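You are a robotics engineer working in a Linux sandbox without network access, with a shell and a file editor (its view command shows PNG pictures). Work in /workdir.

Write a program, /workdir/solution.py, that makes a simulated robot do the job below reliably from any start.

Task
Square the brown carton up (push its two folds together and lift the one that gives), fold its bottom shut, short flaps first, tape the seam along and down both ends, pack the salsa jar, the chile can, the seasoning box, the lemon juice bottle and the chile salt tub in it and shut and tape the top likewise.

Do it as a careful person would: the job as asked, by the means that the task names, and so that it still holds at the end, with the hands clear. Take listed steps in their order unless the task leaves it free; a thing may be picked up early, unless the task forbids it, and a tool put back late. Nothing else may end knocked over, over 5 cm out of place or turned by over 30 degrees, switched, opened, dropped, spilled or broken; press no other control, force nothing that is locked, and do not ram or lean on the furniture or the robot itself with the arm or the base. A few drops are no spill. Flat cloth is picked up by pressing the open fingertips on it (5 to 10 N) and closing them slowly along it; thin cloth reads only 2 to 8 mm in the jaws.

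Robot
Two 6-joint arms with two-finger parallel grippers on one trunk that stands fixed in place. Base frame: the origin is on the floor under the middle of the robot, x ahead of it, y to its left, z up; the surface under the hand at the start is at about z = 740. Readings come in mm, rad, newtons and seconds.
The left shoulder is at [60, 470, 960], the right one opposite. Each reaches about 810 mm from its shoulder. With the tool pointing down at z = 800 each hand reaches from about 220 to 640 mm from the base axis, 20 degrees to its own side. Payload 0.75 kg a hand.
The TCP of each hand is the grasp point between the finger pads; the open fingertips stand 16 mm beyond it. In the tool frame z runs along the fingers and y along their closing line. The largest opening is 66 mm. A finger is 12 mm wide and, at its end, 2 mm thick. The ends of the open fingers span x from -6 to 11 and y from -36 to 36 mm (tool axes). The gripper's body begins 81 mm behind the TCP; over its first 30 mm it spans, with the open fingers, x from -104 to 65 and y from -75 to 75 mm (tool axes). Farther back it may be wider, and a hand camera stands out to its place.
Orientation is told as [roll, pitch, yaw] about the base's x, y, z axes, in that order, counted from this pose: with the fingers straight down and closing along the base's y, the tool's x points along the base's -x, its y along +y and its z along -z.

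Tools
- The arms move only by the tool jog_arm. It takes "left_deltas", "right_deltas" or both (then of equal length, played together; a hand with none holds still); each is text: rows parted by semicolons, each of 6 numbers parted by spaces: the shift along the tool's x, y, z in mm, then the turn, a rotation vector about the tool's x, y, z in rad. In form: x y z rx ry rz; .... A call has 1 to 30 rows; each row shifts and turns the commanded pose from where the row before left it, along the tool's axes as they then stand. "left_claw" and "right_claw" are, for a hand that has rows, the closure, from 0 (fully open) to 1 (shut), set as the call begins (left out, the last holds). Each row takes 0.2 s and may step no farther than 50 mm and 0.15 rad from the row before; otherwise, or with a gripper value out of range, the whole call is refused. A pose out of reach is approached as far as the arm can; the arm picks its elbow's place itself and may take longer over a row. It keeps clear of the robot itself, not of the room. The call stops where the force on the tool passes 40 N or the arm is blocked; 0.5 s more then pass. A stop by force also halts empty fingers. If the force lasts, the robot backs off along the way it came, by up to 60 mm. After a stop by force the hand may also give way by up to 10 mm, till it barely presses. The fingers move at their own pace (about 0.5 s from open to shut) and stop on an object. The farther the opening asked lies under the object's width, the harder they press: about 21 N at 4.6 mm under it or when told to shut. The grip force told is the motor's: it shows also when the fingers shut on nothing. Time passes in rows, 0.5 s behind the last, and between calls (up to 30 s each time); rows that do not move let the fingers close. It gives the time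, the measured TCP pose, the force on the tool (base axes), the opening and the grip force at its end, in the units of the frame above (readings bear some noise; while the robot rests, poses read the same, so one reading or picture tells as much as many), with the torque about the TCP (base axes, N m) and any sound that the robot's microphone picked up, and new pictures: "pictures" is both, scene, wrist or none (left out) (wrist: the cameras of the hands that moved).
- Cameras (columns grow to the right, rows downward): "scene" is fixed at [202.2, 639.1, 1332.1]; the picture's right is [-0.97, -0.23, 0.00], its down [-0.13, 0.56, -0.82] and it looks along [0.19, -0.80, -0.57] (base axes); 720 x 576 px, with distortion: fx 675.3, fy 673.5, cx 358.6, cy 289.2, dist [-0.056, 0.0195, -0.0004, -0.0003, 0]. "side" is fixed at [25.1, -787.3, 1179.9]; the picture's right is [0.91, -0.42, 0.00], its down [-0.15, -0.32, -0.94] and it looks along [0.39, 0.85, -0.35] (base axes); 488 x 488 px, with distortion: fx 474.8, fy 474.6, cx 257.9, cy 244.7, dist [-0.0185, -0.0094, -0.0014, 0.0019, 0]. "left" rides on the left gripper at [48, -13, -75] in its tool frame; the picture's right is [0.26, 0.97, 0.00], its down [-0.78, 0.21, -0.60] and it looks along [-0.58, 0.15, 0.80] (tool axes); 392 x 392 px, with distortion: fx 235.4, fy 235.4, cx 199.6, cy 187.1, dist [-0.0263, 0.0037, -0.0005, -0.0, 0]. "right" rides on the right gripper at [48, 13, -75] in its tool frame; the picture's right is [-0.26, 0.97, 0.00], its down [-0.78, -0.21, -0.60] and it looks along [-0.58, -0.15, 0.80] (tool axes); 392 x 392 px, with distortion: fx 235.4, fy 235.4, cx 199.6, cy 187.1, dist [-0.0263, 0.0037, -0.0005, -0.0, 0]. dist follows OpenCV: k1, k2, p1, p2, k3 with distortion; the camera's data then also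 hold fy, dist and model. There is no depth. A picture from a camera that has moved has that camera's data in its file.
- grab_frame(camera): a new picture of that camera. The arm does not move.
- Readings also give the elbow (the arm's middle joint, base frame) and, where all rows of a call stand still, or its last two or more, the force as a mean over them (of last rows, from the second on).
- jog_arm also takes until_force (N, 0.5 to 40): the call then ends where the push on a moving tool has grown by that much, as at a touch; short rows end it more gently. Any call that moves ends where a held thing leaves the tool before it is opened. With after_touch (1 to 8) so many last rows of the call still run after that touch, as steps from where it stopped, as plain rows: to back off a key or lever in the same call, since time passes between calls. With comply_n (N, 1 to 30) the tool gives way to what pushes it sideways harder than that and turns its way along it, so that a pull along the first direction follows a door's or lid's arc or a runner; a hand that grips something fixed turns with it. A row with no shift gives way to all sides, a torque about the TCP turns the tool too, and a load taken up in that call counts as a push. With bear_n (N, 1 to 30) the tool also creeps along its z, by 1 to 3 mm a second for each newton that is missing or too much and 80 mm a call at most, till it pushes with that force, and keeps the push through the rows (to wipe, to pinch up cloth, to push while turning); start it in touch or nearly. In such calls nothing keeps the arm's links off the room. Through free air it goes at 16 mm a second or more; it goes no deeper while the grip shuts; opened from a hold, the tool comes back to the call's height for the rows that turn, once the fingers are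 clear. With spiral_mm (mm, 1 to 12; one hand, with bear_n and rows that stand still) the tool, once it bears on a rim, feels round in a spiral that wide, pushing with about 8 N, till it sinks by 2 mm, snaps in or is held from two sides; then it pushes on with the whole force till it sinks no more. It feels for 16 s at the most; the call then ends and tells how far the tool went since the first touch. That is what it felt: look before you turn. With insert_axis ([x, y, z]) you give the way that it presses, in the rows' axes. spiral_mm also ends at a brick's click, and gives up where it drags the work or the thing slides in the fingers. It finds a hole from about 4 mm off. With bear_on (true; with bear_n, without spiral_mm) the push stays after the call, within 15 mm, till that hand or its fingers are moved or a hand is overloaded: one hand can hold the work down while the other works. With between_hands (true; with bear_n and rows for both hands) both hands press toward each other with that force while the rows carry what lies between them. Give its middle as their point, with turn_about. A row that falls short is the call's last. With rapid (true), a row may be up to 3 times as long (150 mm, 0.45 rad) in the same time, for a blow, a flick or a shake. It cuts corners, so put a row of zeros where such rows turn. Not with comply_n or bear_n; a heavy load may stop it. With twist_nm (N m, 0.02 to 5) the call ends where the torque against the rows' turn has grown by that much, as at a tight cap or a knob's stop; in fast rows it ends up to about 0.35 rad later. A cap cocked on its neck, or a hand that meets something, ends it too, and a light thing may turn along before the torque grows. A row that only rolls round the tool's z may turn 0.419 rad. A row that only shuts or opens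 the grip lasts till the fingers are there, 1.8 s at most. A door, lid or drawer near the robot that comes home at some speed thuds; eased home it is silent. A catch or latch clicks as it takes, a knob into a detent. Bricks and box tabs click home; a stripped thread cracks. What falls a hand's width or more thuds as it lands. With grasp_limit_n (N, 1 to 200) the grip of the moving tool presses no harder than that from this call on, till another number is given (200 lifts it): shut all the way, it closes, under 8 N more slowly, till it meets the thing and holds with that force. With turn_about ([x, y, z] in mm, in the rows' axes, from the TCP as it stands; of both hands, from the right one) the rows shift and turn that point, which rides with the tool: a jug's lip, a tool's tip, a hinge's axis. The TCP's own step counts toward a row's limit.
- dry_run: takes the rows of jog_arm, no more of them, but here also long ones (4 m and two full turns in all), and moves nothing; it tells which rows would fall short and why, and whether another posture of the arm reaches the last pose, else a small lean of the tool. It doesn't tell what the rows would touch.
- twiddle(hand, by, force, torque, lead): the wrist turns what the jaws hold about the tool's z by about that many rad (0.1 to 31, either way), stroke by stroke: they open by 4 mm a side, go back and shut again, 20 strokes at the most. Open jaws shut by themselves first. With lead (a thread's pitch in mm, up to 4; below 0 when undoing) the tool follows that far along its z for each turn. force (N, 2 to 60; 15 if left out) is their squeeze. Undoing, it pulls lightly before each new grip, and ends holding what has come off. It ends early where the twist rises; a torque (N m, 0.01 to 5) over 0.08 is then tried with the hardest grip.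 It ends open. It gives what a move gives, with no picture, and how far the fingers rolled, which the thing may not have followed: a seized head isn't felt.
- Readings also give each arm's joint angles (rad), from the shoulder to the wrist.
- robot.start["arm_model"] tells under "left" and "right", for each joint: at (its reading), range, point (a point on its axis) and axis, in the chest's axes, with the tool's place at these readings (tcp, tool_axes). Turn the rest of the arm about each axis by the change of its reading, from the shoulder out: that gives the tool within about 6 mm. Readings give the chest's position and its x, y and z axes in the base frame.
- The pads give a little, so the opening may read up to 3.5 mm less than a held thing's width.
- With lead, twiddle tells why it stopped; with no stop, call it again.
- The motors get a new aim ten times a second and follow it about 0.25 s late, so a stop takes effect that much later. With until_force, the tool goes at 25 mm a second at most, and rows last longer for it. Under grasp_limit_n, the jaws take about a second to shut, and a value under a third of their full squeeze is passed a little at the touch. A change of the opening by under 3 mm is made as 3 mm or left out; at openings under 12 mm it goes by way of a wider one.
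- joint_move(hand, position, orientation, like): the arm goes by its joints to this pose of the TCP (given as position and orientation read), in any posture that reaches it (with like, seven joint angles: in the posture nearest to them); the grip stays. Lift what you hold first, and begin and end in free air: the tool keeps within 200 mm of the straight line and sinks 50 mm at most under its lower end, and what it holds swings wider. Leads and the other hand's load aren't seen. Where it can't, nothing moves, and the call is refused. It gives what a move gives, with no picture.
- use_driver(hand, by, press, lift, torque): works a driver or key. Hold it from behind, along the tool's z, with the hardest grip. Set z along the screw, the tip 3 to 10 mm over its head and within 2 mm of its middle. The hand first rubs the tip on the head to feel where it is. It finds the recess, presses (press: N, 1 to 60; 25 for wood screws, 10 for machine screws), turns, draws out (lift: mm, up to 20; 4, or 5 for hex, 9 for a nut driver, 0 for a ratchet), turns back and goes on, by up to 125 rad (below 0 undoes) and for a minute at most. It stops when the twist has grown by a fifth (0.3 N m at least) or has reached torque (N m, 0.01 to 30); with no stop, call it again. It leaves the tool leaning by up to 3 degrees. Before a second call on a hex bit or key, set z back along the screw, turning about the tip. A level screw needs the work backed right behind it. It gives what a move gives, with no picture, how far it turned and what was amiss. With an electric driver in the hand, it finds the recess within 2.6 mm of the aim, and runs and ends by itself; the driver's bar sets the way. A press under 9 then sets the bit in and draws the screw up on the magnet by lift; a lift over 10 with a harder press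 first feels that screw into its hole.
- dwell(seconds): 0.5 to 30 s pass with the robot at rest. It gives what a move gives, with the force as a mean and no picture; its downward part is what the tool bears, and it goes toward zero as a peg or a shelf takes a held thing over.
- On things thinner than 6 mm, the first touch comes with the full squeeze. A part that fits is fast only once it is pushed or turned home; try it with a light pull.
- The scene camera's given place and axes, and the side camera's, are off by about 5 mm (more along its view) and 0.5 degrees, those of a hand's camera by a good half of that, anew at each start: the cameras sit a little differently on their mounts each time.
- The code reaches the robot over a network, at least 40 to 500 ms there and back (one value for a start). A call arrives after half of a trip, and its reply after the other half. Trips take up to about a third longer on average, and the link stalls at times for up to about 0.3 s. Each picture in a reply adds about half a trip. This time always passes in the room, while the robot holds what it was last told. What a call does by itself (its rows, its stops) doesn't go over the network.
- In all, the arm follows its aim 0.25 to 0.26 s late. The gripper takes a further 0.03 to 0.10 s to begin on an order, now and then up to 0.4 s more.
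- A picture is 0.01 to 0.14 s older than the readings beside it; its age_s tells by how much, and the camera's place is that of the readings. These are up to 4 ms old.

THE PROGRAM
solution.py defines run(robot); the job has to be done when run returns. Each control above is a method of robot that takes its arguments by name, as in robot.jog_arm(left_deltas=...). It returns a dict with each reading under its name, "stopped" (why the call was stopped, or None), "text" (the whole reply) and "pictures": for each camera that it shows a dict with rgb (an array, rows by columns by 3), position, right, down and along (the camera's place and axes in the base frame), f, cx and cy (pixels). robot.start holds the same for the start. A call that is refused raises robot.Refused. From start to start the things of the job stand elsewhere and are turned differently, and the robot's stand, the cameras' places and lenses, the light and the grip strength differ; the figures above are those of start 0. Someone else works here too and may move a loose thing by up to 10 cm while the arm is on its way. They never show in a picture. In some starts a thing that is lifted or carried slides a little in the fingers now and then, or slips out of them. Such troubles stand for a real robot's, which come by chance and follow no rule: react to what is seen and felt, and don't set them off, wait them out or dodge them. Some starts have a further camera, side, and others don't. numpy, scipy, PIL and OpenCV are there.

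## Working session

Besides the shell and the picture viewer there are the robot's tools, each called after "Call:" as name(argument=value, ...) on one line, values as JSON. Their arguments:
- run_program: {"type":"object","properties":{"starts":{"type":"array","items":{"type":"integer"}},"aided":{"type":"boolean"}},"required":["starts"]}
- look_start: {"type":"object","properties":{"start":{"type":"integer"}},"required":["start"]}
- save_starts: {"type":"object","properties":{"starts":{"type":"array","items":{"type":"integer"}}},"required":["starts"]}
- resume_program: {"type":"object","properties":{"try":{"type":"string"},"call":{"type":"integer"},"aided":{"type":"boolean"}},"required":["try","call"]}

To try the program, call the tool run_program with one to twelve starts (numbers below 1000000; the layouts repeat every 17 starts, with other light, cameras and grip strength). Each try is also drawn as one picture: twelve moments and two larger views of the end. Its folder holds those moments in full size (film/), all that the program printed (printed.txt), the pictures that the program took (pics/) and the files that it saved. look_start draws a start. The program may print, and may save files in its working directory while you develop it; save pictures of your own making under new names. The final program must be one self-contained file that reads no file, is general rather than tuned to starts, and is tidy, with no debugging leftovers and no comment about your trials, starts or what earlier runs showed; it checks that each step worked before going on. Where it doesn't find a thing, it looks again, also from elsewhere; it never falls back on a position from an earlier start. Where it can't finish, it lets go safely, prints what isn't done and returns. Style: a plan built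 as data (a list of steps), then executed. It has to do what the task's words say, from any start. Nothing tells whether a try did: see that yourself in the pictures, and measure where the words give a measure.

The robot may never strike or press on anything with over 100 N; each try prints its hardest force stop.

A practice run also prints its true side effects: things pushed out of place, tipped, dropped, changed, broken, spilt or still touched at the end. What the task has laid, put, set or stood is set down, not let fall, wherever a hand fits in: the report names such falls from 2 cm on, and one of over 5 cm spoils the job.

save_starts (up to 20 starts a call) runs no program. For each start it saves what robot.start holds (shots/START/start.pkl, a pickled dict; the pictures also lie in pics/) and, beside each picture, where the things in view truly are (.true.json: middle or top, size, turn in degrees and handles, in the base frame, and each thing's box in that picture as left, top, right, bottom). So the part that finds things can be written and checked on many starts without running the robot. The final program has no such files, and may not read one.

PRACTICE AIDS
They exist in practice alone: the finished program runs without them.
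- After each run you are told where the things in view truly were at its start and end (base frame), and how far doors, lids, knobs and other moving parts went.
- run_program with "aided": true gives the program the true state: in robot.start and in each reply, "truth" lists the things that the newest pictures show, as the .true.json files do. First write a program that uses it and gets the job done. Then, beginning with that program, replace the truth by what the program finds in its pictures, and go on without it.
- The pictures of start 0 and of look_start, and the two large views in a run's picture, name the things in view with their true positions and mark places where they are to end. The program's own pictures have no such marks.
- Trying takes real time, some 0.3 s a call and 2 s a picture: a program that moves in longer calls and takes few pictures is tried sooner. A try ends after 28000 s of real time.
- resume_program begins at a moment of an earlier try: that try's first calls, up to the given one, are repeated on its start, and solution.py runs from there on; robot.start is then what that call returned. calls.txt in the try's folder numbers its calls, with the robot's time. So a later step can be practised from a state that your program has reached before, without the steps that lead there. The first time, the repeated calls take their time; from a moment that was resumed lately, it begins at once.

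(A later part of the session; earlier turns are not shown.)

```bash
cd /workdir && grep STOP runs/112_start5/printed.txt | head; wc -l src/*.py
```

```text
   149 src/a_math.py
    75 src/b_kin.py
    97 src/c_view.py
   141 src/d_carton.py
   174 src/e_fit.py
   299 src/f_rig.py
   111 src/g_things.py
   164 src/h_job.py
   143 src/i_carry.py
   161 src/j_square.py
   264 src/k_fold.py
   202 src/l_tape.py
    29 src/m_turn.py
   110 src/n_pack.py
    47 src/o_shut.py
    60 src/y_recover.py
    54 src/z_plan.py
  2280 total
```

```bash
cd /workdir && cat src/z_plan.py src/y_recover.py src/h_job.py
```

```text
PLAN = [
    ('find the carton', survey),
    ('find the tape gun and the groceries', find_things),
    ('make room on the table', clear_table),
    ('slide the flat carton into place', straighten),
    ('lift the right fold', start_fold),
    ('push the folds together', push_folds),
    ('square the carton up', square_up),
    ('stand the carton bottom up', stand_up),
    ('fold the short bottom flaps', fold_short_flaps),
    ('start the long bottom flaps', start_long_flaps),
    ('fold the long bottom flaps', fold_long_flaps),
    ('tape half of the bottom', tape_half),
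    ('turn the carton round', turn_round),
    ('tape the other half of the bottom', tape_half),
    ('turn the carton over', turn_over),
    ('spread the top flaps', spread_flaps),
    ('pack the salsa jar', pack, 'salsa jar'),
    ('pack the chile can', pack, 'chile can'),
    ('pack the seasoning box', pack, 'seasoning box'),
    ('pack the lemon juice bottle', pack, 'lemon juice bottle'),
    ('pack the chile salt tub', pack, 'chile salt tub'),
    ('fold the short top flaps', fold_short_top_flaps),
    ('fold the far top flap over them', fork_far_flap),
    ('fold the long top flaps', fold_long_flaps),
    ('tape half of the top', tape_half),
    ('turn the carton round', turn_round),
    ('tape the other half of the top', tape_half),
]


def perform(job, name, action, *arguments):
    """Do one step, taking it up afresh when it goes wrong; tells whether it was done."""
    before = job.carton
    for attempt in range(3):
        try:
            if attempt:
                take_stock(job, before)
            action(job, *arguments)
            return True
        except (Trouble, job.rig.robot.Refused, ValueError) as trouble:
            print(f'Trouble in the step "{name}": {trouble}')
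            withdraw(job)
    return False


def run(robot):
    job = Job(robot)
    for number, step in enumerate(PLAN):
        if not perform(job, *step):
            print('Not done:', '; '.join(name for name, *_ in PLAN[number:]))
            return
    withdraw(job)
    print('The carton is packed, shut and taped.')
def let_go(job, hand):
    """Lower whatever a hand grips until it rests, open the fingers and draw the hand back."""
    rig, arm = job.rig, job.arms[hand]
    if arm.grip > 4 and arm.gap > 1.5:
        lowest = arm.points(arm.joints, arm.gap)[:, 2].min()
        for depth in np.linspace(lowest - TABLE_Z, 0, 5)[:-1]:
            if rig.joint_path(hand, line(arm.target, raised(arm.pose, -depth))):
                rig.go({hand: raised(arm.pose, -depth)}, step=5, until_force=8)
                break
        rig.claw({hand: min(arm.gap + 25, 66)})
    arm.carry([])
    for back, up in ((35, 70), (35, 30), (0, 70), (35, 0), (0, 30)):
        way = [backed(arm.pose, back), raised(backed(arm.pose, back), float(up))]
        if arm.pose[0][2] < 1000 and rig.joint_path(hand, line(arm.target, way[0]) + line(*way)):
            rig.go(*[{hand: pose} for pose in way], step=12, grasp_limit_n=200)
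            return


def free_hand(job, hand):
    """Put away what a hand carries."""
    for thing in [job.gun, *job.groceries.values()]:
        if job.arms[hand].cargo and thing.name not in job.rig.things:
            lay_gun(job) if thing is job.gun else set_aside(job, hand, thing)


def withdraw(job):
    """Get both hands empty and clear of the work, as far as can be."""
    for hand in sorted(HANDS, key=lambda hand: bool(job.arms[hand].cargo)):
        for action in (free_hand, let_go):
            with contextlib.suppress(Trouble, job.rig.robot.Refused):
                action(job, hand)
    for hand in sorted(HANDS, key=lambda hand: SIDE[hand] * job.arms[hand].pose[0][1], reverse=True):
        with contextlib.suppress(Trouble, job.rig.robot.Refused):
            job.rest(hand)
            job.rig.anchor(hand)


def loose_angles(carton):
    """The angles of the carton that can change by mishap, with their ranges."""
    if abs(carton.frame[2, 1]) < 0.5:
        return {'walls': (2, 100)}
    _, along, far = standing(carton)
    if min(carton.angles[flap] for flap in upper_flaps(carton, far)) > 80:
        return {}
    walls = {'walls': (54, 104)} if carton.frame[2, 1] < 0 else {}
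    return {**walls, **dict.fromkeys(upper_flaps(carton, far), (-28, 80)), **dict.fromkeys(upper_flaps(carton, along), (-60, 100))}


def take_stock(job, before):
    """Find again what a step that went wrong may have moved; the carton may still be as it was before the step."""
    if job.site is None:
        return
    for thing in [job.gun, *job.groceries.values()]:
        if thing.name not in job.rig.things:
            job.seek(thing, thing.foot, thing.foot[2])
    job.rig.things['carton'] += before.blocks()
    pictures = [job.rig.picture(camera) for camera in job.rig.fixed_cameras]
    pictures += job.look({hand: job.viewpoint(hand, job.carton.middle, 340) for hand in HANDS})
    fits = [job.locate(pictures, loose_angles(guess), 130, guess) for guess in (before, job.carton)]
    require(job.accept(max(fits, key=Fit.score)), 'the carton was not found again')
class Job:
    """What is known of the things on the table, and the rig that works on them."""

    def __init__(self, robot):
        self.rig = Rig(robot)
        self.arms = self.rig.arms
        self.carton, self.gun, self.groceries = None, tape_gun(), {thing.name: thing for thing in groceries()}
        self.pictures, self.site, self.gun_home, self.taped_end = [], None, None, 0

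    def views(self, pictures):
        return [(picture, self.rig.calibration.camera(picture)) for picture in pictures]

    def look(self, station):
        """Pictures by the hands of a station."""
        self.rig.travel(station, claw={hand: 66 for hand in station})
        return [self.rig.picture(hand) for hand in station]

    def rest(self, *hands):
        self.rig.travel({hand: rest_pose(hand) for hand in hands or HANDS})

    def note(self, thing):
        self.rig.things[thing.name] = thing.blocks()

    def believe(self, carton):
        self.carton = carton
        self.rig.things['carton'] = carton.blocks()

    def accept(self, fit):
        """Believe a fit of the carton if it is good; tells whether it is."""
        good = fit.score() > 0.42 and fit.counts.sum() > 60
        if good:
            self.believe(fit.carton)
        return good

    def viewpoint(self, hand, at, distance=290.0, azimuths=(60, 90, 120), elevations=(55, 68), sides=range(0, 360, 45)):
        """A pose near the present one from which a hand's camera sees a point; azimuths count toward its side.

        The sides tell where on the hand the camera is; at 180 the picture stands upright.
        """
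        rig, found = self.rig, []
        for azimuth, elevation, side in itertools.product(azimuths, elevations, sides):
            pose = view_pose(hand, at + distance * mix(heading(-SIDE[hand] * azimuth), UP, elevation), at, heading(side - SIDE[hand] * azimuth))
            if rig.posture(hand, pose, 0.15) is not None:
                found.append((rig.effort(hand, pose), pose))
        for _, pose in sorted(found, key=lambda one: one[0]):
            if rig.workable(hand, [pose], but=()) > 30:
                return pose
        raise Trouble(f'the {hand} hand cannot get a view')

    def locate(self, pictures, angles, reach, guess=None):
        """The fit of the carton to pictures; `angles` gives the range of each angle that is not known."""
        views, carton = self.views(pictures), guess or self.carton
        if reach > 40:
            carton = search(views, carton, reach, 56, 8.0)[0]
        for attempt in range(2):
            if attempt == 0 and reach:
                carton = search(views, carton, min(reach, 24), 10, 4.0)[0]
            for name, (low, high) in angles.items():
                carton = scan(views, carton, name, np.arange(low, high + 1, 3.0 if name == 'walls' else 4.0))
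            fit = Fit(self.rig.calibration, pictures, carton, {'x': 10, 'y': 10, 'yaw': 4, **dict.fromkeys(angles, 6)}).refine()
            carton = fit.carton
            if not angles:
                break
        return fit

    def observe(self, angles=None, hands=HANDS, reach=24, distances=(290, 350), **where):
        """Look at the carton with the hands' cameras and bring what is believed of it up to date."""
        angles, pictures = angles or {}, []
        for distance, reach in zip(distances, (reach, 130)):
            pictures += self.look({hand: self.viewpoint(hand, self.carton.middle, distance, **where) for hand in hands})
            pictures += [self.rig.picture(camera) for camera in self.rig.fixed_cameras if reach > 40]
            fit = self.locate(pictures, angles, reach)
            if self.accept(fit):
                return fit
        raise Trouble('the carton is not where it should be')

    def seek(self, thing, near=None, floor=TABLE_Z):
        """Look for a thing again, from ever more places."""
        taken = [block for other in [self.gun, *self.groceries.values()] if other is not thing and other.foot is not None
                 for block in other.blocks()]
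        spots = [(430, 200), (430, -150), (560, 200), (560, -150), (280, 280), (300, -330)]
        pictures = [self.rig.picture(camera) for camera in self.rig.fixed_cameras]
        for at in ([] if near is None else [near] * 2) + [np.array([*spot, TABLE_Z]) for spot in spots]:
            hand = 'left' if at[1] > -20 else 'right'
            azimuths = (90, 130, 170) if len(pictures) % 2 else (50, 90, 130)
            pictures += self.look({hand: self.viewpoint(hand, at, 300, azimuths)})
            if any(thing.find(self.views(pictures), z, taken=taken) for z in {floor, TABLE_Z}):
                self.note(thing)
                return
            if hand == 'right':
                self.rest(hand)
        raise Trouble(f'the {thing.name} was not found')


def mirrored(hand, place, at, side):
    """A view that is given for the left hand, for either hand."""
    flip = np.array([1, -SIDE[hand], 1])
    return view_pose(hand, place * flip, np.array([*at, TABLE_Z]) * flip, heading(side) * flip)


def balance_colours(job):
    """Take each camera's colour cast from how it shows the flat carton."""
    points = job.carton.middle + Block((0, 0, 0), (150, 100, 5)).skin(20) @ job.carton.frame.T
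    for camera, cast in job.rig.casts.items():
        tones = [np.empty((0, 3))]
        for picture, pose in job.views(picture for picture in job.pictures if picture.camera == camera):
            pixels, depth = picture.project(points, pose)
            tones.append(picture.sample(picture.tones, pixels[None])[0][picture.shows(pixels, depth)])
        if len(np.vstack(tones)) > 60:
            cast[:] = np.clip(np.median(np.vstack(tones), axis=0)[1:] - [0.24, 0.38], -0.08, 0.08)


def find_flat_carton(job, pictures):
    """The best fit of the flat carton to pictures whose cameras may be some degrees off."""
    guesses = [search([view], flat_carton((350, -60), -90), (130, 200), 48, 8.0) for view in job.views(pictures)]
    guesses.sort(key=lambda guess: -sum(score for other, score in guesses + [guess] if norm(other.middle - guess[0].middle) < 45))
    fits = []
    for guess, _ in guesses[:3]:
        fits.append(Fit(job.rig.calibration, job.pictures, guess, {'x': 25, 'y': 25, 'yaw': 5}).from_afar())
        if fits[-1].score() > 0.5:
            break
    return max(fits, key=Fit.score)


def survey(job):
    """Look over the table, find the flat carton, and learn from its edges what the readings are off by."""
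    rig = job.rig
    rig.things['unknown'] = [Block((450, 0, TABLE_Z), (300, 500, 90)), Block((700, 0, 900), (90, 500, 200))]
    for hand in HANDS:
        rig.anchor(hand)
    job.pictures = job.look({hand: mirrored(hand, (330, 300, 1040), (540, 170), 0) for hand in HANDS})
    over = job.look({hand: mirrored(hand, (250, 170, 1090), (420, 40), 0) for hand in HANDS})
    over += job.look({hand: mirrored(hand, (230, 360, 1070), (370, at), 0) for hand, at in (('left', 200), ('right', 290))})
    fixed = [rig.picture(camera) for camera in rig.fixed_cameras]
    job.pictures += over + fixed
    fit = find_flat_carton(job, over[:2] + fixed)
    require(fit.score() > 0.35, 'the flat carton was not found')
    middle = fit.carton.middle
    for hand in HANDS[::-1]:
        flip = np.array([1, -SIDE[hand], 1])
        for place, side in (((30, 90, 170), 45), ((-90, 90, 170), 0), ((-90, 100, 160), 135), ((30, 90, 160), 225), ((-90, 260, 240), 270)):
            pose = view_pose(hand, middle + place * flip, middle, heading(side) * flip)
            if (rig.workable(hand, [pose], but=(), room=0.12) or 0) > 20:
                job.pictures += job.look({hand: pose})
    fit = Fit(rig.calibration, job.pictures, fit.carton, {'x': 25, 'y': 25, 'yaw': 5}).from_afar()
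    require(fit.score() > 0.45, 'the edges of the flat carton do not fit')
    fit.keep()
    job.believe(fit.carton)
    balance_colours(job)


def find_things(job):
    """Find the tape gun and the groceries."""
    views, taken = job.views(job.pictures), []
    for thing in [job.gun, *job.groceries.values()]:
        if not thing.find(views[:8] if thing is job.gun else views, taken=taken):
            job.seek(thing)
        job.note(thing)
        taken += thing.blocks()
    behind = max(thing.foot[0] for thing in job.groceries.values())
    job.rig.things['unknown'] = [Block((behind + 150, 0, 960), (70, 500, 130)), Block((behind + 130, 0, 800), (70, 500, 60))]
    roll = job.gun.blocks()[1].middle
    job.site = np.array([302.0, np.clip(roll[1] + 410, 95, 140), TABLE_Z])
    job.gun_home, job.pictures = (job.gun.foot, job.gun.yaw), []
```

```bash
cd /workdir && cat src/f_rig.py src/g_things.py
```

```text
class Arm:
    """One arm: where it truly is, and what it must be told to get somewhere in spite of sag and friction."""
    STIFFNESS = np.array([100.0, 240.0, 300.0, 70.0, 125.0, 30.0])

    def __init__(self, hand, linkage, calibration, start):
        self.hand, self.linkage, self.calibration = hand, linkage, calibration
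        self.lag = np.array([[0, 2.3], [-15, 10], [-7, 8], [0, 4], [0, 4], [0, 3.5]]) / 1000
        self.doubt = np.tile(np.diag([6e-3, 2e-3]) ** 2, (6, 1, 1))
        self.way, self.push, self.adrift = np.zeros(6), np.zeros(3), False
        self.carry([])
        self.note(start)
        self.aim, self.told = self.read, self.read + self.lag[:, 0]

    def note(self, reply):
        self.read = np.array(reply[f'{self.hand}_joint angles'])[Linkage.JOINTS]
        self.gap, self.grip = reply[f'{self.hand}_finger_gap'], reply[f'{self.hand}_gripper_force']
        self.force = np.array(reply.get(f'{self.hand}_mean force', reply[f'{self.hand}_wrist_force']))

    def carry(self, blocks, point=(0.0, 0.0, 0.0)):
        """Note what the hand holds, as blocks in the tool's axes, and the point that it presses with."""
        self.cargo, self.load, self.point = blocks, [block.skin(15) for block in blocks], np.array(point)

    @property
    def joints(self):
        return self.read + self.calibration.zero(self.hand)

    @property
    def goal(self):
        """The true joint angles that the arm was last sent to."""
        return self.aim + self.calibration.zero(self.hand)

    @property
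    def pose(self):
        return self.linkage.pose(self.joints)

    @property
    def target(self):
        return self.linkage.pose(self.goal)

    def tip(self, side=0.0):
        place, frame = self.pose
        return place + frame @ [0.0, side, 16.0]

    def row(self, q, push, limit):
        """The row that sends the arm to true joint angles, where it presses with a force."""
        aim = q - self.calibration.zero(self.hand)
        self.way = np.clip(self.way + (aim - self.aim) / 0.0015, -1, 1)
        told = aim + self.lag[:, 0] + self.lag[:, 1] * self.way
        if push.any():
            told = told + self.linkage.jacobian(q, self.point).T @ push / 1000 / self.STIFFNESS
        before = self.linkage.pose(self.told)
        for share in (1.0, 0.9, 0.8, 0.6, 0.4, 0.2):
            reached = self.told + share * (told - self.told)
            after = self.linkage.pose(reached)
            row = np.r_[(after[0] - before[0]) @ before[1], turn_of(before[1].T @ after[1])]
            if norm(row[:3]) < 49.5 * limit and norm(row[3:]) < 0.149 * limit:
                break
        self.aim, self.told, self.push = aim, reached, push
        return ' '.join(f'{value:.5f}' for value in row)

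    def learn(self):
        """Improve sag and friction from where the arm came to rest in free air."""
        for j in range(6):
            use = np.array([1.0, self.way[j]])
            self.doubt[j] += np.diag([3e-3, 2e-4]) ** 2
            gain = self.doubt[j] @ use / (use @ self.doubt[j] @ use + 1e-3 ** 2)
            self.lag[j] += gain * (self.told[j] - self.read[j] - use @ self.lag[j])
            self.doubt[j] -= np.outer(gain, use @ self.doubt[j])
        self.lag[:, 1] = np.clip(self.lag[:, 1], 0.001, 0.016)

    def halt(self):
        """After a stop the robot takes the arm's place for its aim."""
        self.aim, self.told, self.push = self.read, self.read, np.zeros(3)
        self.doubt[:, 0, 0] += 6e-3 ** 2

    def blocks(self, q=None, laden=True):
        """The arm, the hand and what it holds as blocks."""
        elbow, wrist, place, frame = self.linkage.links(self.joints if q is None else q)
        parts = PALM[self.hand] + [Block((0, side * (self.gap / 2 + 12), -27), (18, 12, 43)) for side in (-1, 1)]
        limbs = [Block((a + b) / 2, (38, 38, norm(b - a) / 2 + 20), axes(b - a, x=UP + 0.01 * AHEAD), 25)
                 for a, b in ((self.linkage.shoulder, elbow), (elbow, wrist))]
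        return limbs + [part.moved(place, frame) for part in parts + self.cargo * laden]

    def points(self, q, gap):
        """Points all over the hand and on what it carries."""
        place, frame = self.linkage.pose(q)
        return place + np.vstack([hand_points(self.hand, gap)] + self.load) @ frame.T


class Rig:
    """Both arms and the cameras. Poses are true ones, in the base frame; a station maps hands to poses."""

    def __init__(self, robot):
        self.robot = robot
        linkages = {hand: Linkage(hand, robot.start) for hand in HANDS}
        self.calibration = Calibration(linkages)
        self.arms = {hand: Arm(hand, linkages[hand], self.calibration, robot.start) for hand in HANDS}
        self.fixed_cameras = [camera for camera in ('scene', 'side') if camera in robot.start['pictures']]
        self.things = {'ledge': [LEDGE], 'table': [Block((400, 0, TABLE_Z - 50), (900, 900, 50))]}
        self.casts = {camera: np.zeros(2) for camera in Calibration.SLOTS}

    def note(self, reply):
        for arm in self.arms.values():
            arm.note(reply)
        return reply

    def picture(self, camera):
        """A new picture, with what the arms cover marked."""
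        reply = self.robot.grab_frame(camera=camera)
        own = self.arms.get(camera)
        picture = Picture(camera, reply['pictures'][camera], own.read if own else None, self.casts[camera])
        pose = self.calibration.camera(picture)
        for arm in self.arms.values():
            if arm is own:
                place, frame = arm.pose
                for side in (-1, 1):
                    picture.hide(place + finger_points(arm.gap, side) @ frame.T, pose, 8)
            else:
                for block in arm.blocks(laden=False):
                    picture.hide(block.corners(), pose, 4)
        return picture

    def play(self, paths, claw=None, push=None, **options):
        """Run the arms through lists of true joint angles. Tells why they were stopped, if they were."""
        count = max(len(path) for path in paths.values())
        before = {hand: self.arms[hand].push for hand in paths}
        for first in range(0, count, 30):
            call = dict(options)
            for hand, path in paths.items():
                last = np.array((push or {}).get(hand, np.zeros(3)), float)
                call[f'{hand}_deltas'] = '; '.join(
                    self.arms[hand].row(path[min(k, len(path) - 1)], last + (before[hand] - last) * max(1 - (k + 1) / min(count, 4), 0),
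                                        3 if options.get('rapid') else 1) for k in range(first, min(first + 30, count)))
                if hand in (claw or {}):
                    call[f'{hand}_claw'] = float(np.clip(1 - claw[hand] / 66, 0, 1))
            reply = self.note(self.robot.jog_arm(**call))
            stopped = reply['stopped']
            if stopped:
                for hand in paths:
                    self.arms[hand].halt()
                require('until_force' in options, f'the arm was stopped: {stopped}')
                return stopped
            for hand, short in re.findall(r'(left|right) hand out of reach.*?short by ([\d.]+) mm', reply['text']):
                self.arms[hand].adrift = True
                require(float(short) < 12, f'the {hand} hand fell short of a pose')
        return None

    def anchor(self, hand):
        """Rows only ever shift the robot's aim; this move by the joints sets it, so that it is known."""
        arm = self.arms[hand]
        told = arm.aim + arm.lag[:, 0] + arm.lag[:, 1] * arm.way
        place, frame = arm.linkage.pose(told)
        angles = Rotation.from_matrix(frame @ TOOL_AT_REST).as_euler('xyz')
        self.note(self.robot.joint_move(hand=hand, position=place.tolist(), orientation=angles.tolist(),
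                                        like=np.insert(told, 2, 0.0).tolist()))
        arm.told, arm.adrift = told, False

    def joint_path(self, hand, poses, q=None):
        """The joint angles along poses, or None if the arm cannot follow them."""
        linkage, path = self.arms[hand].linkage, [self.arms[hand].goal if q is None else q]
        for pose in poses:
            q = linkage.nearest(pose, path[-1])
            if q is None or linkage.room(q - self.calibration.zero(hand)) < 0.02 or np.abs(q - path[-1]).max() > 0.6:
                return None
            path.append(q)
        return path[1:]

    def go(self, *stations, step=30.0, swing=0.1, **options):
        """Move in straight lines through stations. `claw` maps hands to openings, `push` to forces."""
        poses = {hand: [self.arms[hand].target] for hand in stations[0]}
        for station in stations:
            count = max(len(line(poses[hand][-1], station[hand], step, swing)) for hand in poses)
            for hand, way in poses.items():
                way += line(way[-1], station[hand], count=count)
        paths = {hand: self.joint_path(hand, way[1:]) for hand, way in poses.items()}
        require(all(paths.values()), 'a pose is out of reach')
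        return self.play(paths, **options)

    def shift(self, shifts, **options):
        return self.go({hand: raised(self.arms[hand].target, by) for hand, by in shifts.items()}, **options)

    def claw(self, openings, rows=1, **options):
        paths = {hand: [self.arms[hand].goal] * rows for hand in openings}
        return self.play(paths, claw=openings, push={hand: self.arms[hand].push for hand in openings}, **options)

    def settle(self, *hands, within=1.8, tries=2):
        """In free air, correct what sag and friction have left."""
        for attempt in range(tries + 1):
            astray = []
            for hand in hands:
                arm = self.arms[hand]
                arm.learn()
                if norm(arm.pose[0] - arm.target[0]) > within and attempt < tries:
                    missing = arm.aim - arm.read
                    arm.way = np.where(np.abs(missing) > 0.0012, np.sign(missing), arm.way)
                    astray.append(hand)
            hands = astray
            if not hands:
                return
            self.play({hand: [self.arms[hand].goal] for hand in hands})

    def clearance(self, hand, path, gap, blocks):
        """The least distance between a hand and some blocks along a path."""
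        points = np.vstack([self.arms[hand].points(q, gap) for q in path])
        low, high = points.min(0), points.max(0)
        least = 100.0
        for block in blocks:
            extent = np.abs(block.frame) @ block.half + least
            if (block.middle - extent < high).all() and (block.middle + extent > low).all():
                near = points[(np.abs(points - block.middle) < extent).all(1)]
                least = min(least, block.distance(near).min()) if len(near) else least
        return least

    def obstacles(self, *but):
        return [block for name, blocks in self.things.items() if name not in but for block in blocks]

    def posture(self, hand, pose, room=0.08):
        """True joint angles for a pose with some room to the limits, or None."""
        linkage = self.arms[hand].linkage
        q = linkage.posture(pose)
        return q if q is not None and linkage.room(q - self.calibration.zero(hand)) > room else None

    def workable(self, hand, poses, gap=66.0, but=None, room=0.08):
        """How well a hand can run through poses: its least clearance (mm, up to 100), or None if it cannot."""
        q = self.posture(hand, poses[0], room)
        way = [step for a, b in zip(poses, poses[1:]) for step in line(a, b, 25, 0.12)]
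        path = None if q is None else self.joint_path(hand, poses[:1] + way, q)
        if path is None or min(self.arms[hand].linkage.room(q - self.calibration.zero(hand)) for q in path) < room:
            return None
        return 100.0 if but is None else self.clearance(hand, path, gap, self.obstacles(*but))

    def effort(self, hand, pose, start=None):
        """About how many seconds a hand takes to get to a pose."""
        q = self.arms[hand].linkage.posture(pose)
        return float(np.abs((q - (self.arms[hand].goal if start is None else start)) * [2, 2, 2, 1, 1, 1]).max())

    def sweep(self, hand, postures, pace):
        """Joint angles that run evenly from posture to posture."""
        linkage, path = self.arms[hand].linkage, []
        for a, b in zip(postures, postures[1:]):
            poses = [linkage.pose(a + (b - a) * k / 6) for k in range(7)]
            need = max(max(norm(q[0] - p[0]) / 34, norm(turn_of(p[1].T @ q[1])) / 0.115) for p, q in zip(poses, poses[1:]))
            count = int(np.ceil(max(6 * need, np.abs(b - a).max() / 0.13, 0.1) / pace))
            path += [a + (b - a) * k / count for k in range(1, count + 1)]
        return path

    def route(self, hand, pose, gap, pace, blocks):
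        """A free way to a pose: the direct one if that is clear, else one that first rises."""
        arm = self.arms[hand]
        first, last = arm.goal, self.posture(hand, pose, 0.03)
        require(last is not None, 'a pose is out of reach')
        ends = self.clearance(hand, [first, last], gap, blocks)
        margin = min(20.0, 0.7 * ends - 1, ends - 4)
        home = self.posture(hand, rest_pose(hand))
        rises = [[q for q in (self.posture(hand, raised(end, by)) for by in (50, 110, 180)) if q is not None] for end in (arm.target, pose)]
        ups = [[[]] + [[q] for q in rise] + [rise] for rise in rises]
        plans = [[first] + a + middle + b[::-1] + [last] for a in ups[0] for b in ups[1] for middle in ([], [home])]
        best = (-np.inf, None)
        for plan in sorted(plans, key=lambda qs: sum(np.abs((b - a) * [3, 3, 3, 1, 1, 1]).max() + 0.1 for a, b in zip(qs, qs[1:]))):
            best = max(best, (self.clearance(hand, self.sweep(hand, plan, 1.0), gap, blocks), plan), key=lambda one: one[0])
            if best[0] >= margin:
                break
        require(best[0] >= min(margin, 7), f'no free way for the {hand} hand')
        return self.sweep(hand, best[1], pace)

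    def travel(self, station, claw=None, pace=1.9, within=None):
        """Move through free air to a station, round whatever is known to be in the way."""
        gaps = {hand: max(self.arms[hand].gap, (claw or {}).get(hand, 0)) for hand in station}
        others = {hand: [] if OTHER[hand] in station else self.arms[OTHER[hand]].blocks() for hand in station}
        paths = {hand: self.route(hand, pose, gaps[hand], pace, self.obstacles() + others[hand]) for hand, pose in station.items()}
        if len(paths) == 2:
            pairs = [[paths[hand][min(k, len(paths[hand]) - 1)] for hand in HANDS] for k in range(max(map(len, paths.values())))]
            apart = [self.clearance('left', [a], gaps['left'], self.arms['right'].blocks(b)) for a, b in pairs]
            if min(apart) < min(30, apart[0] - 2, apart[-1] - 2):
                outer = max(HANDS, key=lambda hand: -SIDE[hand] * self.arms[hand].pose[0][1])
                self.travel({outer: rest_pose(outer)}, None, pace)
                for hand in (OTHER[outer], outer):
                    self.travel({hand: station[hand]}, claw, pace, within)
                return
        rest = int(pace > 1)
        self.play({hand: path + path[-1:] * rest for hand, path in paths.items()}, claw, **({'rapid': True} if rest else {}))
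        for hand in station:
            if self.arms[hand].adrift:
                self.anchor(hand)
        self.settle(*station, within=within or 0, tries=2 if within else 0)


def rest_pose(hand):
    """Where a hand waits, clear of the work."""
    return np.array([270.0, -SIDE[hand] * 330.0, 1060.0]), axes(-UP, x=-AHEAD)


def view_pose(hand, place, at, side):
    """The tool's pose at a place whose camera, on the given side of the hand, sees a point clear of the fingers."""
    seat, sight = np.array([48.0, 13.0 * SIDE[hand], -75.0]), axes([-0.31, -0.08 * SIDE[hand], 0.95], x=AHEAD)
    place, frame = np.array(place, float), np.zeros((3, 3))
    for _ in range(3):
        frame = axes(at - place - frame @ seat, x=side) @ sight.T
    return place, frame
def lathe(*rings, at=(0.0, 0.0)):
    """Points on rings, each given by its radius and height."""
    return np.array([[*at, z] + radius * heading(angle) for radius, z in rings for angle in range(0, 360, 15)])


class Thing:
    """A loose thing: coloured convex parts, from the lowest up, blocks to keep clear of, and the width, depth and force of its grip."""

    def __init__(self, name, parts, solids, grip, period=0, mark=0):
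        self.name, self.parts, self.solids, self.period, self.mark = name, parts, solids, period, mark
        self.grip, self.depth, self.squeeze = grip
        self.height = max(solid.middle[2] + solid.half[2] for solid in solids)
        self.foot, self.yaw = None, 0.0

    def blocks(self, foot=None, yaw=None):
        foot, frame = self.foot if foot is None else foot, about(2, rad(self.yaw if yaw is None else yaw))
        return [solid.moved(foot, frame) for solid in self.solids]

    def match(self, views, foot, yaw, reach, step):
        """The best place within reach of a guess, how well the colours fit there (up to 1) and how much was seen."""
        offsets = np.arange(-reach, reach + 0.01, step)
        shifts = np.stack(np.meshgrid(offsets, offsets, [0.0], indexing='ij'), -1)[:, :, 0]
        parts = [foot + points @ about(2, rad(yaw)).T for _, points in self.parts]
        middle, total, seen = np.vstack(parts).mean(0), np.zeros(shifts.shape[:2]), 0.0
        for picture, pose, evidence in views:
            pixels, depth = picture.project(np.vstack(parts), pose)
            if depth.min() < 70 or not picture.shows(pixels, depth, 0).any():
                continue
            moves = picture.project(middle + shifts, pose)[0] - picture.project(middle, pose)[0]
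            pad = int(min(np.abs(moves).max(), 150)) + 2
            low = np.maximum(np.floor(pixels.min(0)).astype(int) - 1, -pad)
            size = np.minimum(np.ceil(pixels.max(0)).astype(int) + 2, picture.size + pad) - low
            labels = np.zeros(size[::-1] * 2, np.uint8)
            for k, points in enumerate(parts):
                outline = np.rint(((picture.project(points, pose)[0] - low) * 2 + 0.5) * 16).astype(np.int32)
                cv2.fillConvexPoly(labels, cv2.convexHull(outline), k + 1, shift=4)
            weight, fits = depth.mean() / picture.focal[0], 0
            for k, colour in ((k, colour) for k, (colour, _) in enumerate(self.parts) if colour):
                mask = cv2.resize((labels == k + 1).astype(np.float32), None, fx=0.5, fy=0.5, interpolation=cv2.INTER_AREA)
                fits = fits + cv2.matchTemplate(cut(evidence[colour], low - pad, size + 2 * pad), mask, cv2.TM_CCORR)
                seen += weight * (mask * cut(evidence['open'], low, size)).sum()
            total += weight * picture.sample(fits, moves + pad)
        best = np.unravel_index(total.argmax(), total.shape)
        return foot + shifts[best], total[best] / (seen + 250), seen

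    def refine(self, views, foot, yaw, swing):
        """Place, yaw and score near a guess."""
        for reach, step, turns in ((30, 2.0, np.arange(-swing, swing + 1, 15)), (8, 1.0, (-8, -4, 0, 4, 8)), (3, 0.5, (-2, -1, 0, 1, 2))):
            found = [(*self.match(views, foot, yaw + by, reach, step), yaw + by) for by in (turns if self.period else [0])]
            foot, score, _, yaw = max(found, key=lambda one: one[1])
            if score < 0.15:
                break
        return foot, yaw, score

    def guesses(self, views, floor):
        """Places where the colour of the marking part shows."""
        (colour, points), places = self.parts[self.mark], []
        middle = (points.min(0) + points.max(0)) / 2
        for picture, pose, evidence in views:
            mask = cv2.morphologyEx((evidence[colour] > 0.5).astype(np.uint8), cv2.MORPH_CLOSE, np.ones((5, 5), np.uint8))
            _, _, stats, centres = cv2.connectedComponentsWithStats(mask)
            for area, centre in zip(stats[1:, 4], centres[1:]):
                ray = picture.rays(centre, pose)[0]
                distance = (floor + middle[2] - pose[0][2]) / min(ray[2], -0.1)
                place, area = pose[0] + ray * distance - middle, area * (distance / picture.focal[0]) ** 2
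                if 200 < area < 14000 and -100 < place[0] < 740 and abs(place[1]) < 480:
                    places.append(level(place) + floor * UP)
        places.sort(key=lambda place: -sum(norm(place - other) < 25 for other in places))
        return [place for k, place in enumerate(places) if all(norm(place - other) > 18 for other in places[:k])][:16]

    def find(self, views, floor=TABLE_Z, near=None, taken=(), enough=0.4):
        """Look for the thing in pictures, each with its pose, outside the blocks taken; tells whether it was found."""
        colours = {colour for colour, _ in self.parts if colour}
        views = [(picture, pose, {'open': np.float32(picture.blind == 0), **{colour: picture.evidence(colour) for colour in colours}})
                 for picture, pose in views]
        found = [] if near is None else [self.refine(views, near, self.yaw, 0)]
        if not found or found[0][2] < enough + 0.15:
            found += [self.refine(views, place, 0.0, min(self.period / 2, 45 if self.period == 360 else 90))
                      for place in self.guesses(views, floor) if near is None or norm(place - near) < 150]
        found = [one for one in found if all(block.distance(one[0] + 20 * UP) > 8 for block in taken)]
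        foot, yaw, self.score = max(found, key=lambda one: one[2], default=(None, 0, 0))
        if self.score > enough:
            self.foot, self.yaw = foot, yaw
        return self.score > enough


def cut(image, low, size):
    """A window of an image, with zeros beyond its borders."""
    return cv2.warpAffine(image, np.float32([[1, 0, -low[0]], [0, 1, -low[1]]]), (int(size[0]), int(size[1])), flags=cv2.INTER_NEAREST)


def can(radius, height, at=(0.0, 0.0)):
    return Block((*at, height / 2), (radius, radius, height / 2), rounding=radius)


def groceries():
    box = Block((0, 0, 39), (38, 17, 39))
    return [
        Thing('salsa jar', [('red', lathe((26, 1), (28, 6), (28, 56), (25, 66))), ('gold', lathe((25.5, 66), (25.5, 76)))], [can(28, 76)], (56, 9, 18)),
        Thing('chile can', [('green', lathe((27, 1), (27, 59))), ('grey', lathe((27, 59), (27, 60)))], [can(27, 60)], (54, 2, 18)),
        Thing('seasoning box', [('blue', box.corners())], [box], (34, 7, 10), 180),
        Thing('lemon juice bottle', [('yellow', lathe((20, 0), (21, 4), (21, 55), (10, 68))), ('green', lathe((9.5, 68), (9.5, 84)))], [can(21, 84)], (19, 0, 14)),
        Thing('chile salt tub', [('orange', lathe((20.5, 0), (20.5, 67))), ('black', lathe((21.5, 67), (21.5, 82)))], [can(21.5, 82)], (43, 6, 11))]


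def tape_gun():
    """The tape gun lying on its side; its x runs from the handle to the roller."""
    handle = Block((-89, -17, 29), (64, 10, 15))
    roll = (36.0, 8.5)
    parts = [('red', handle.corners()), (None, lathe((54, 2), (54, 53), at=roll)), ('red', lathe((38, 53), (38, 54), at=roll))]
    return Thing('tape gun', parts, [handle, can(54, 58, roll), Block((115, -35, 28), (40, 30, 28))], (20, 0, 200), 360, 2)
```

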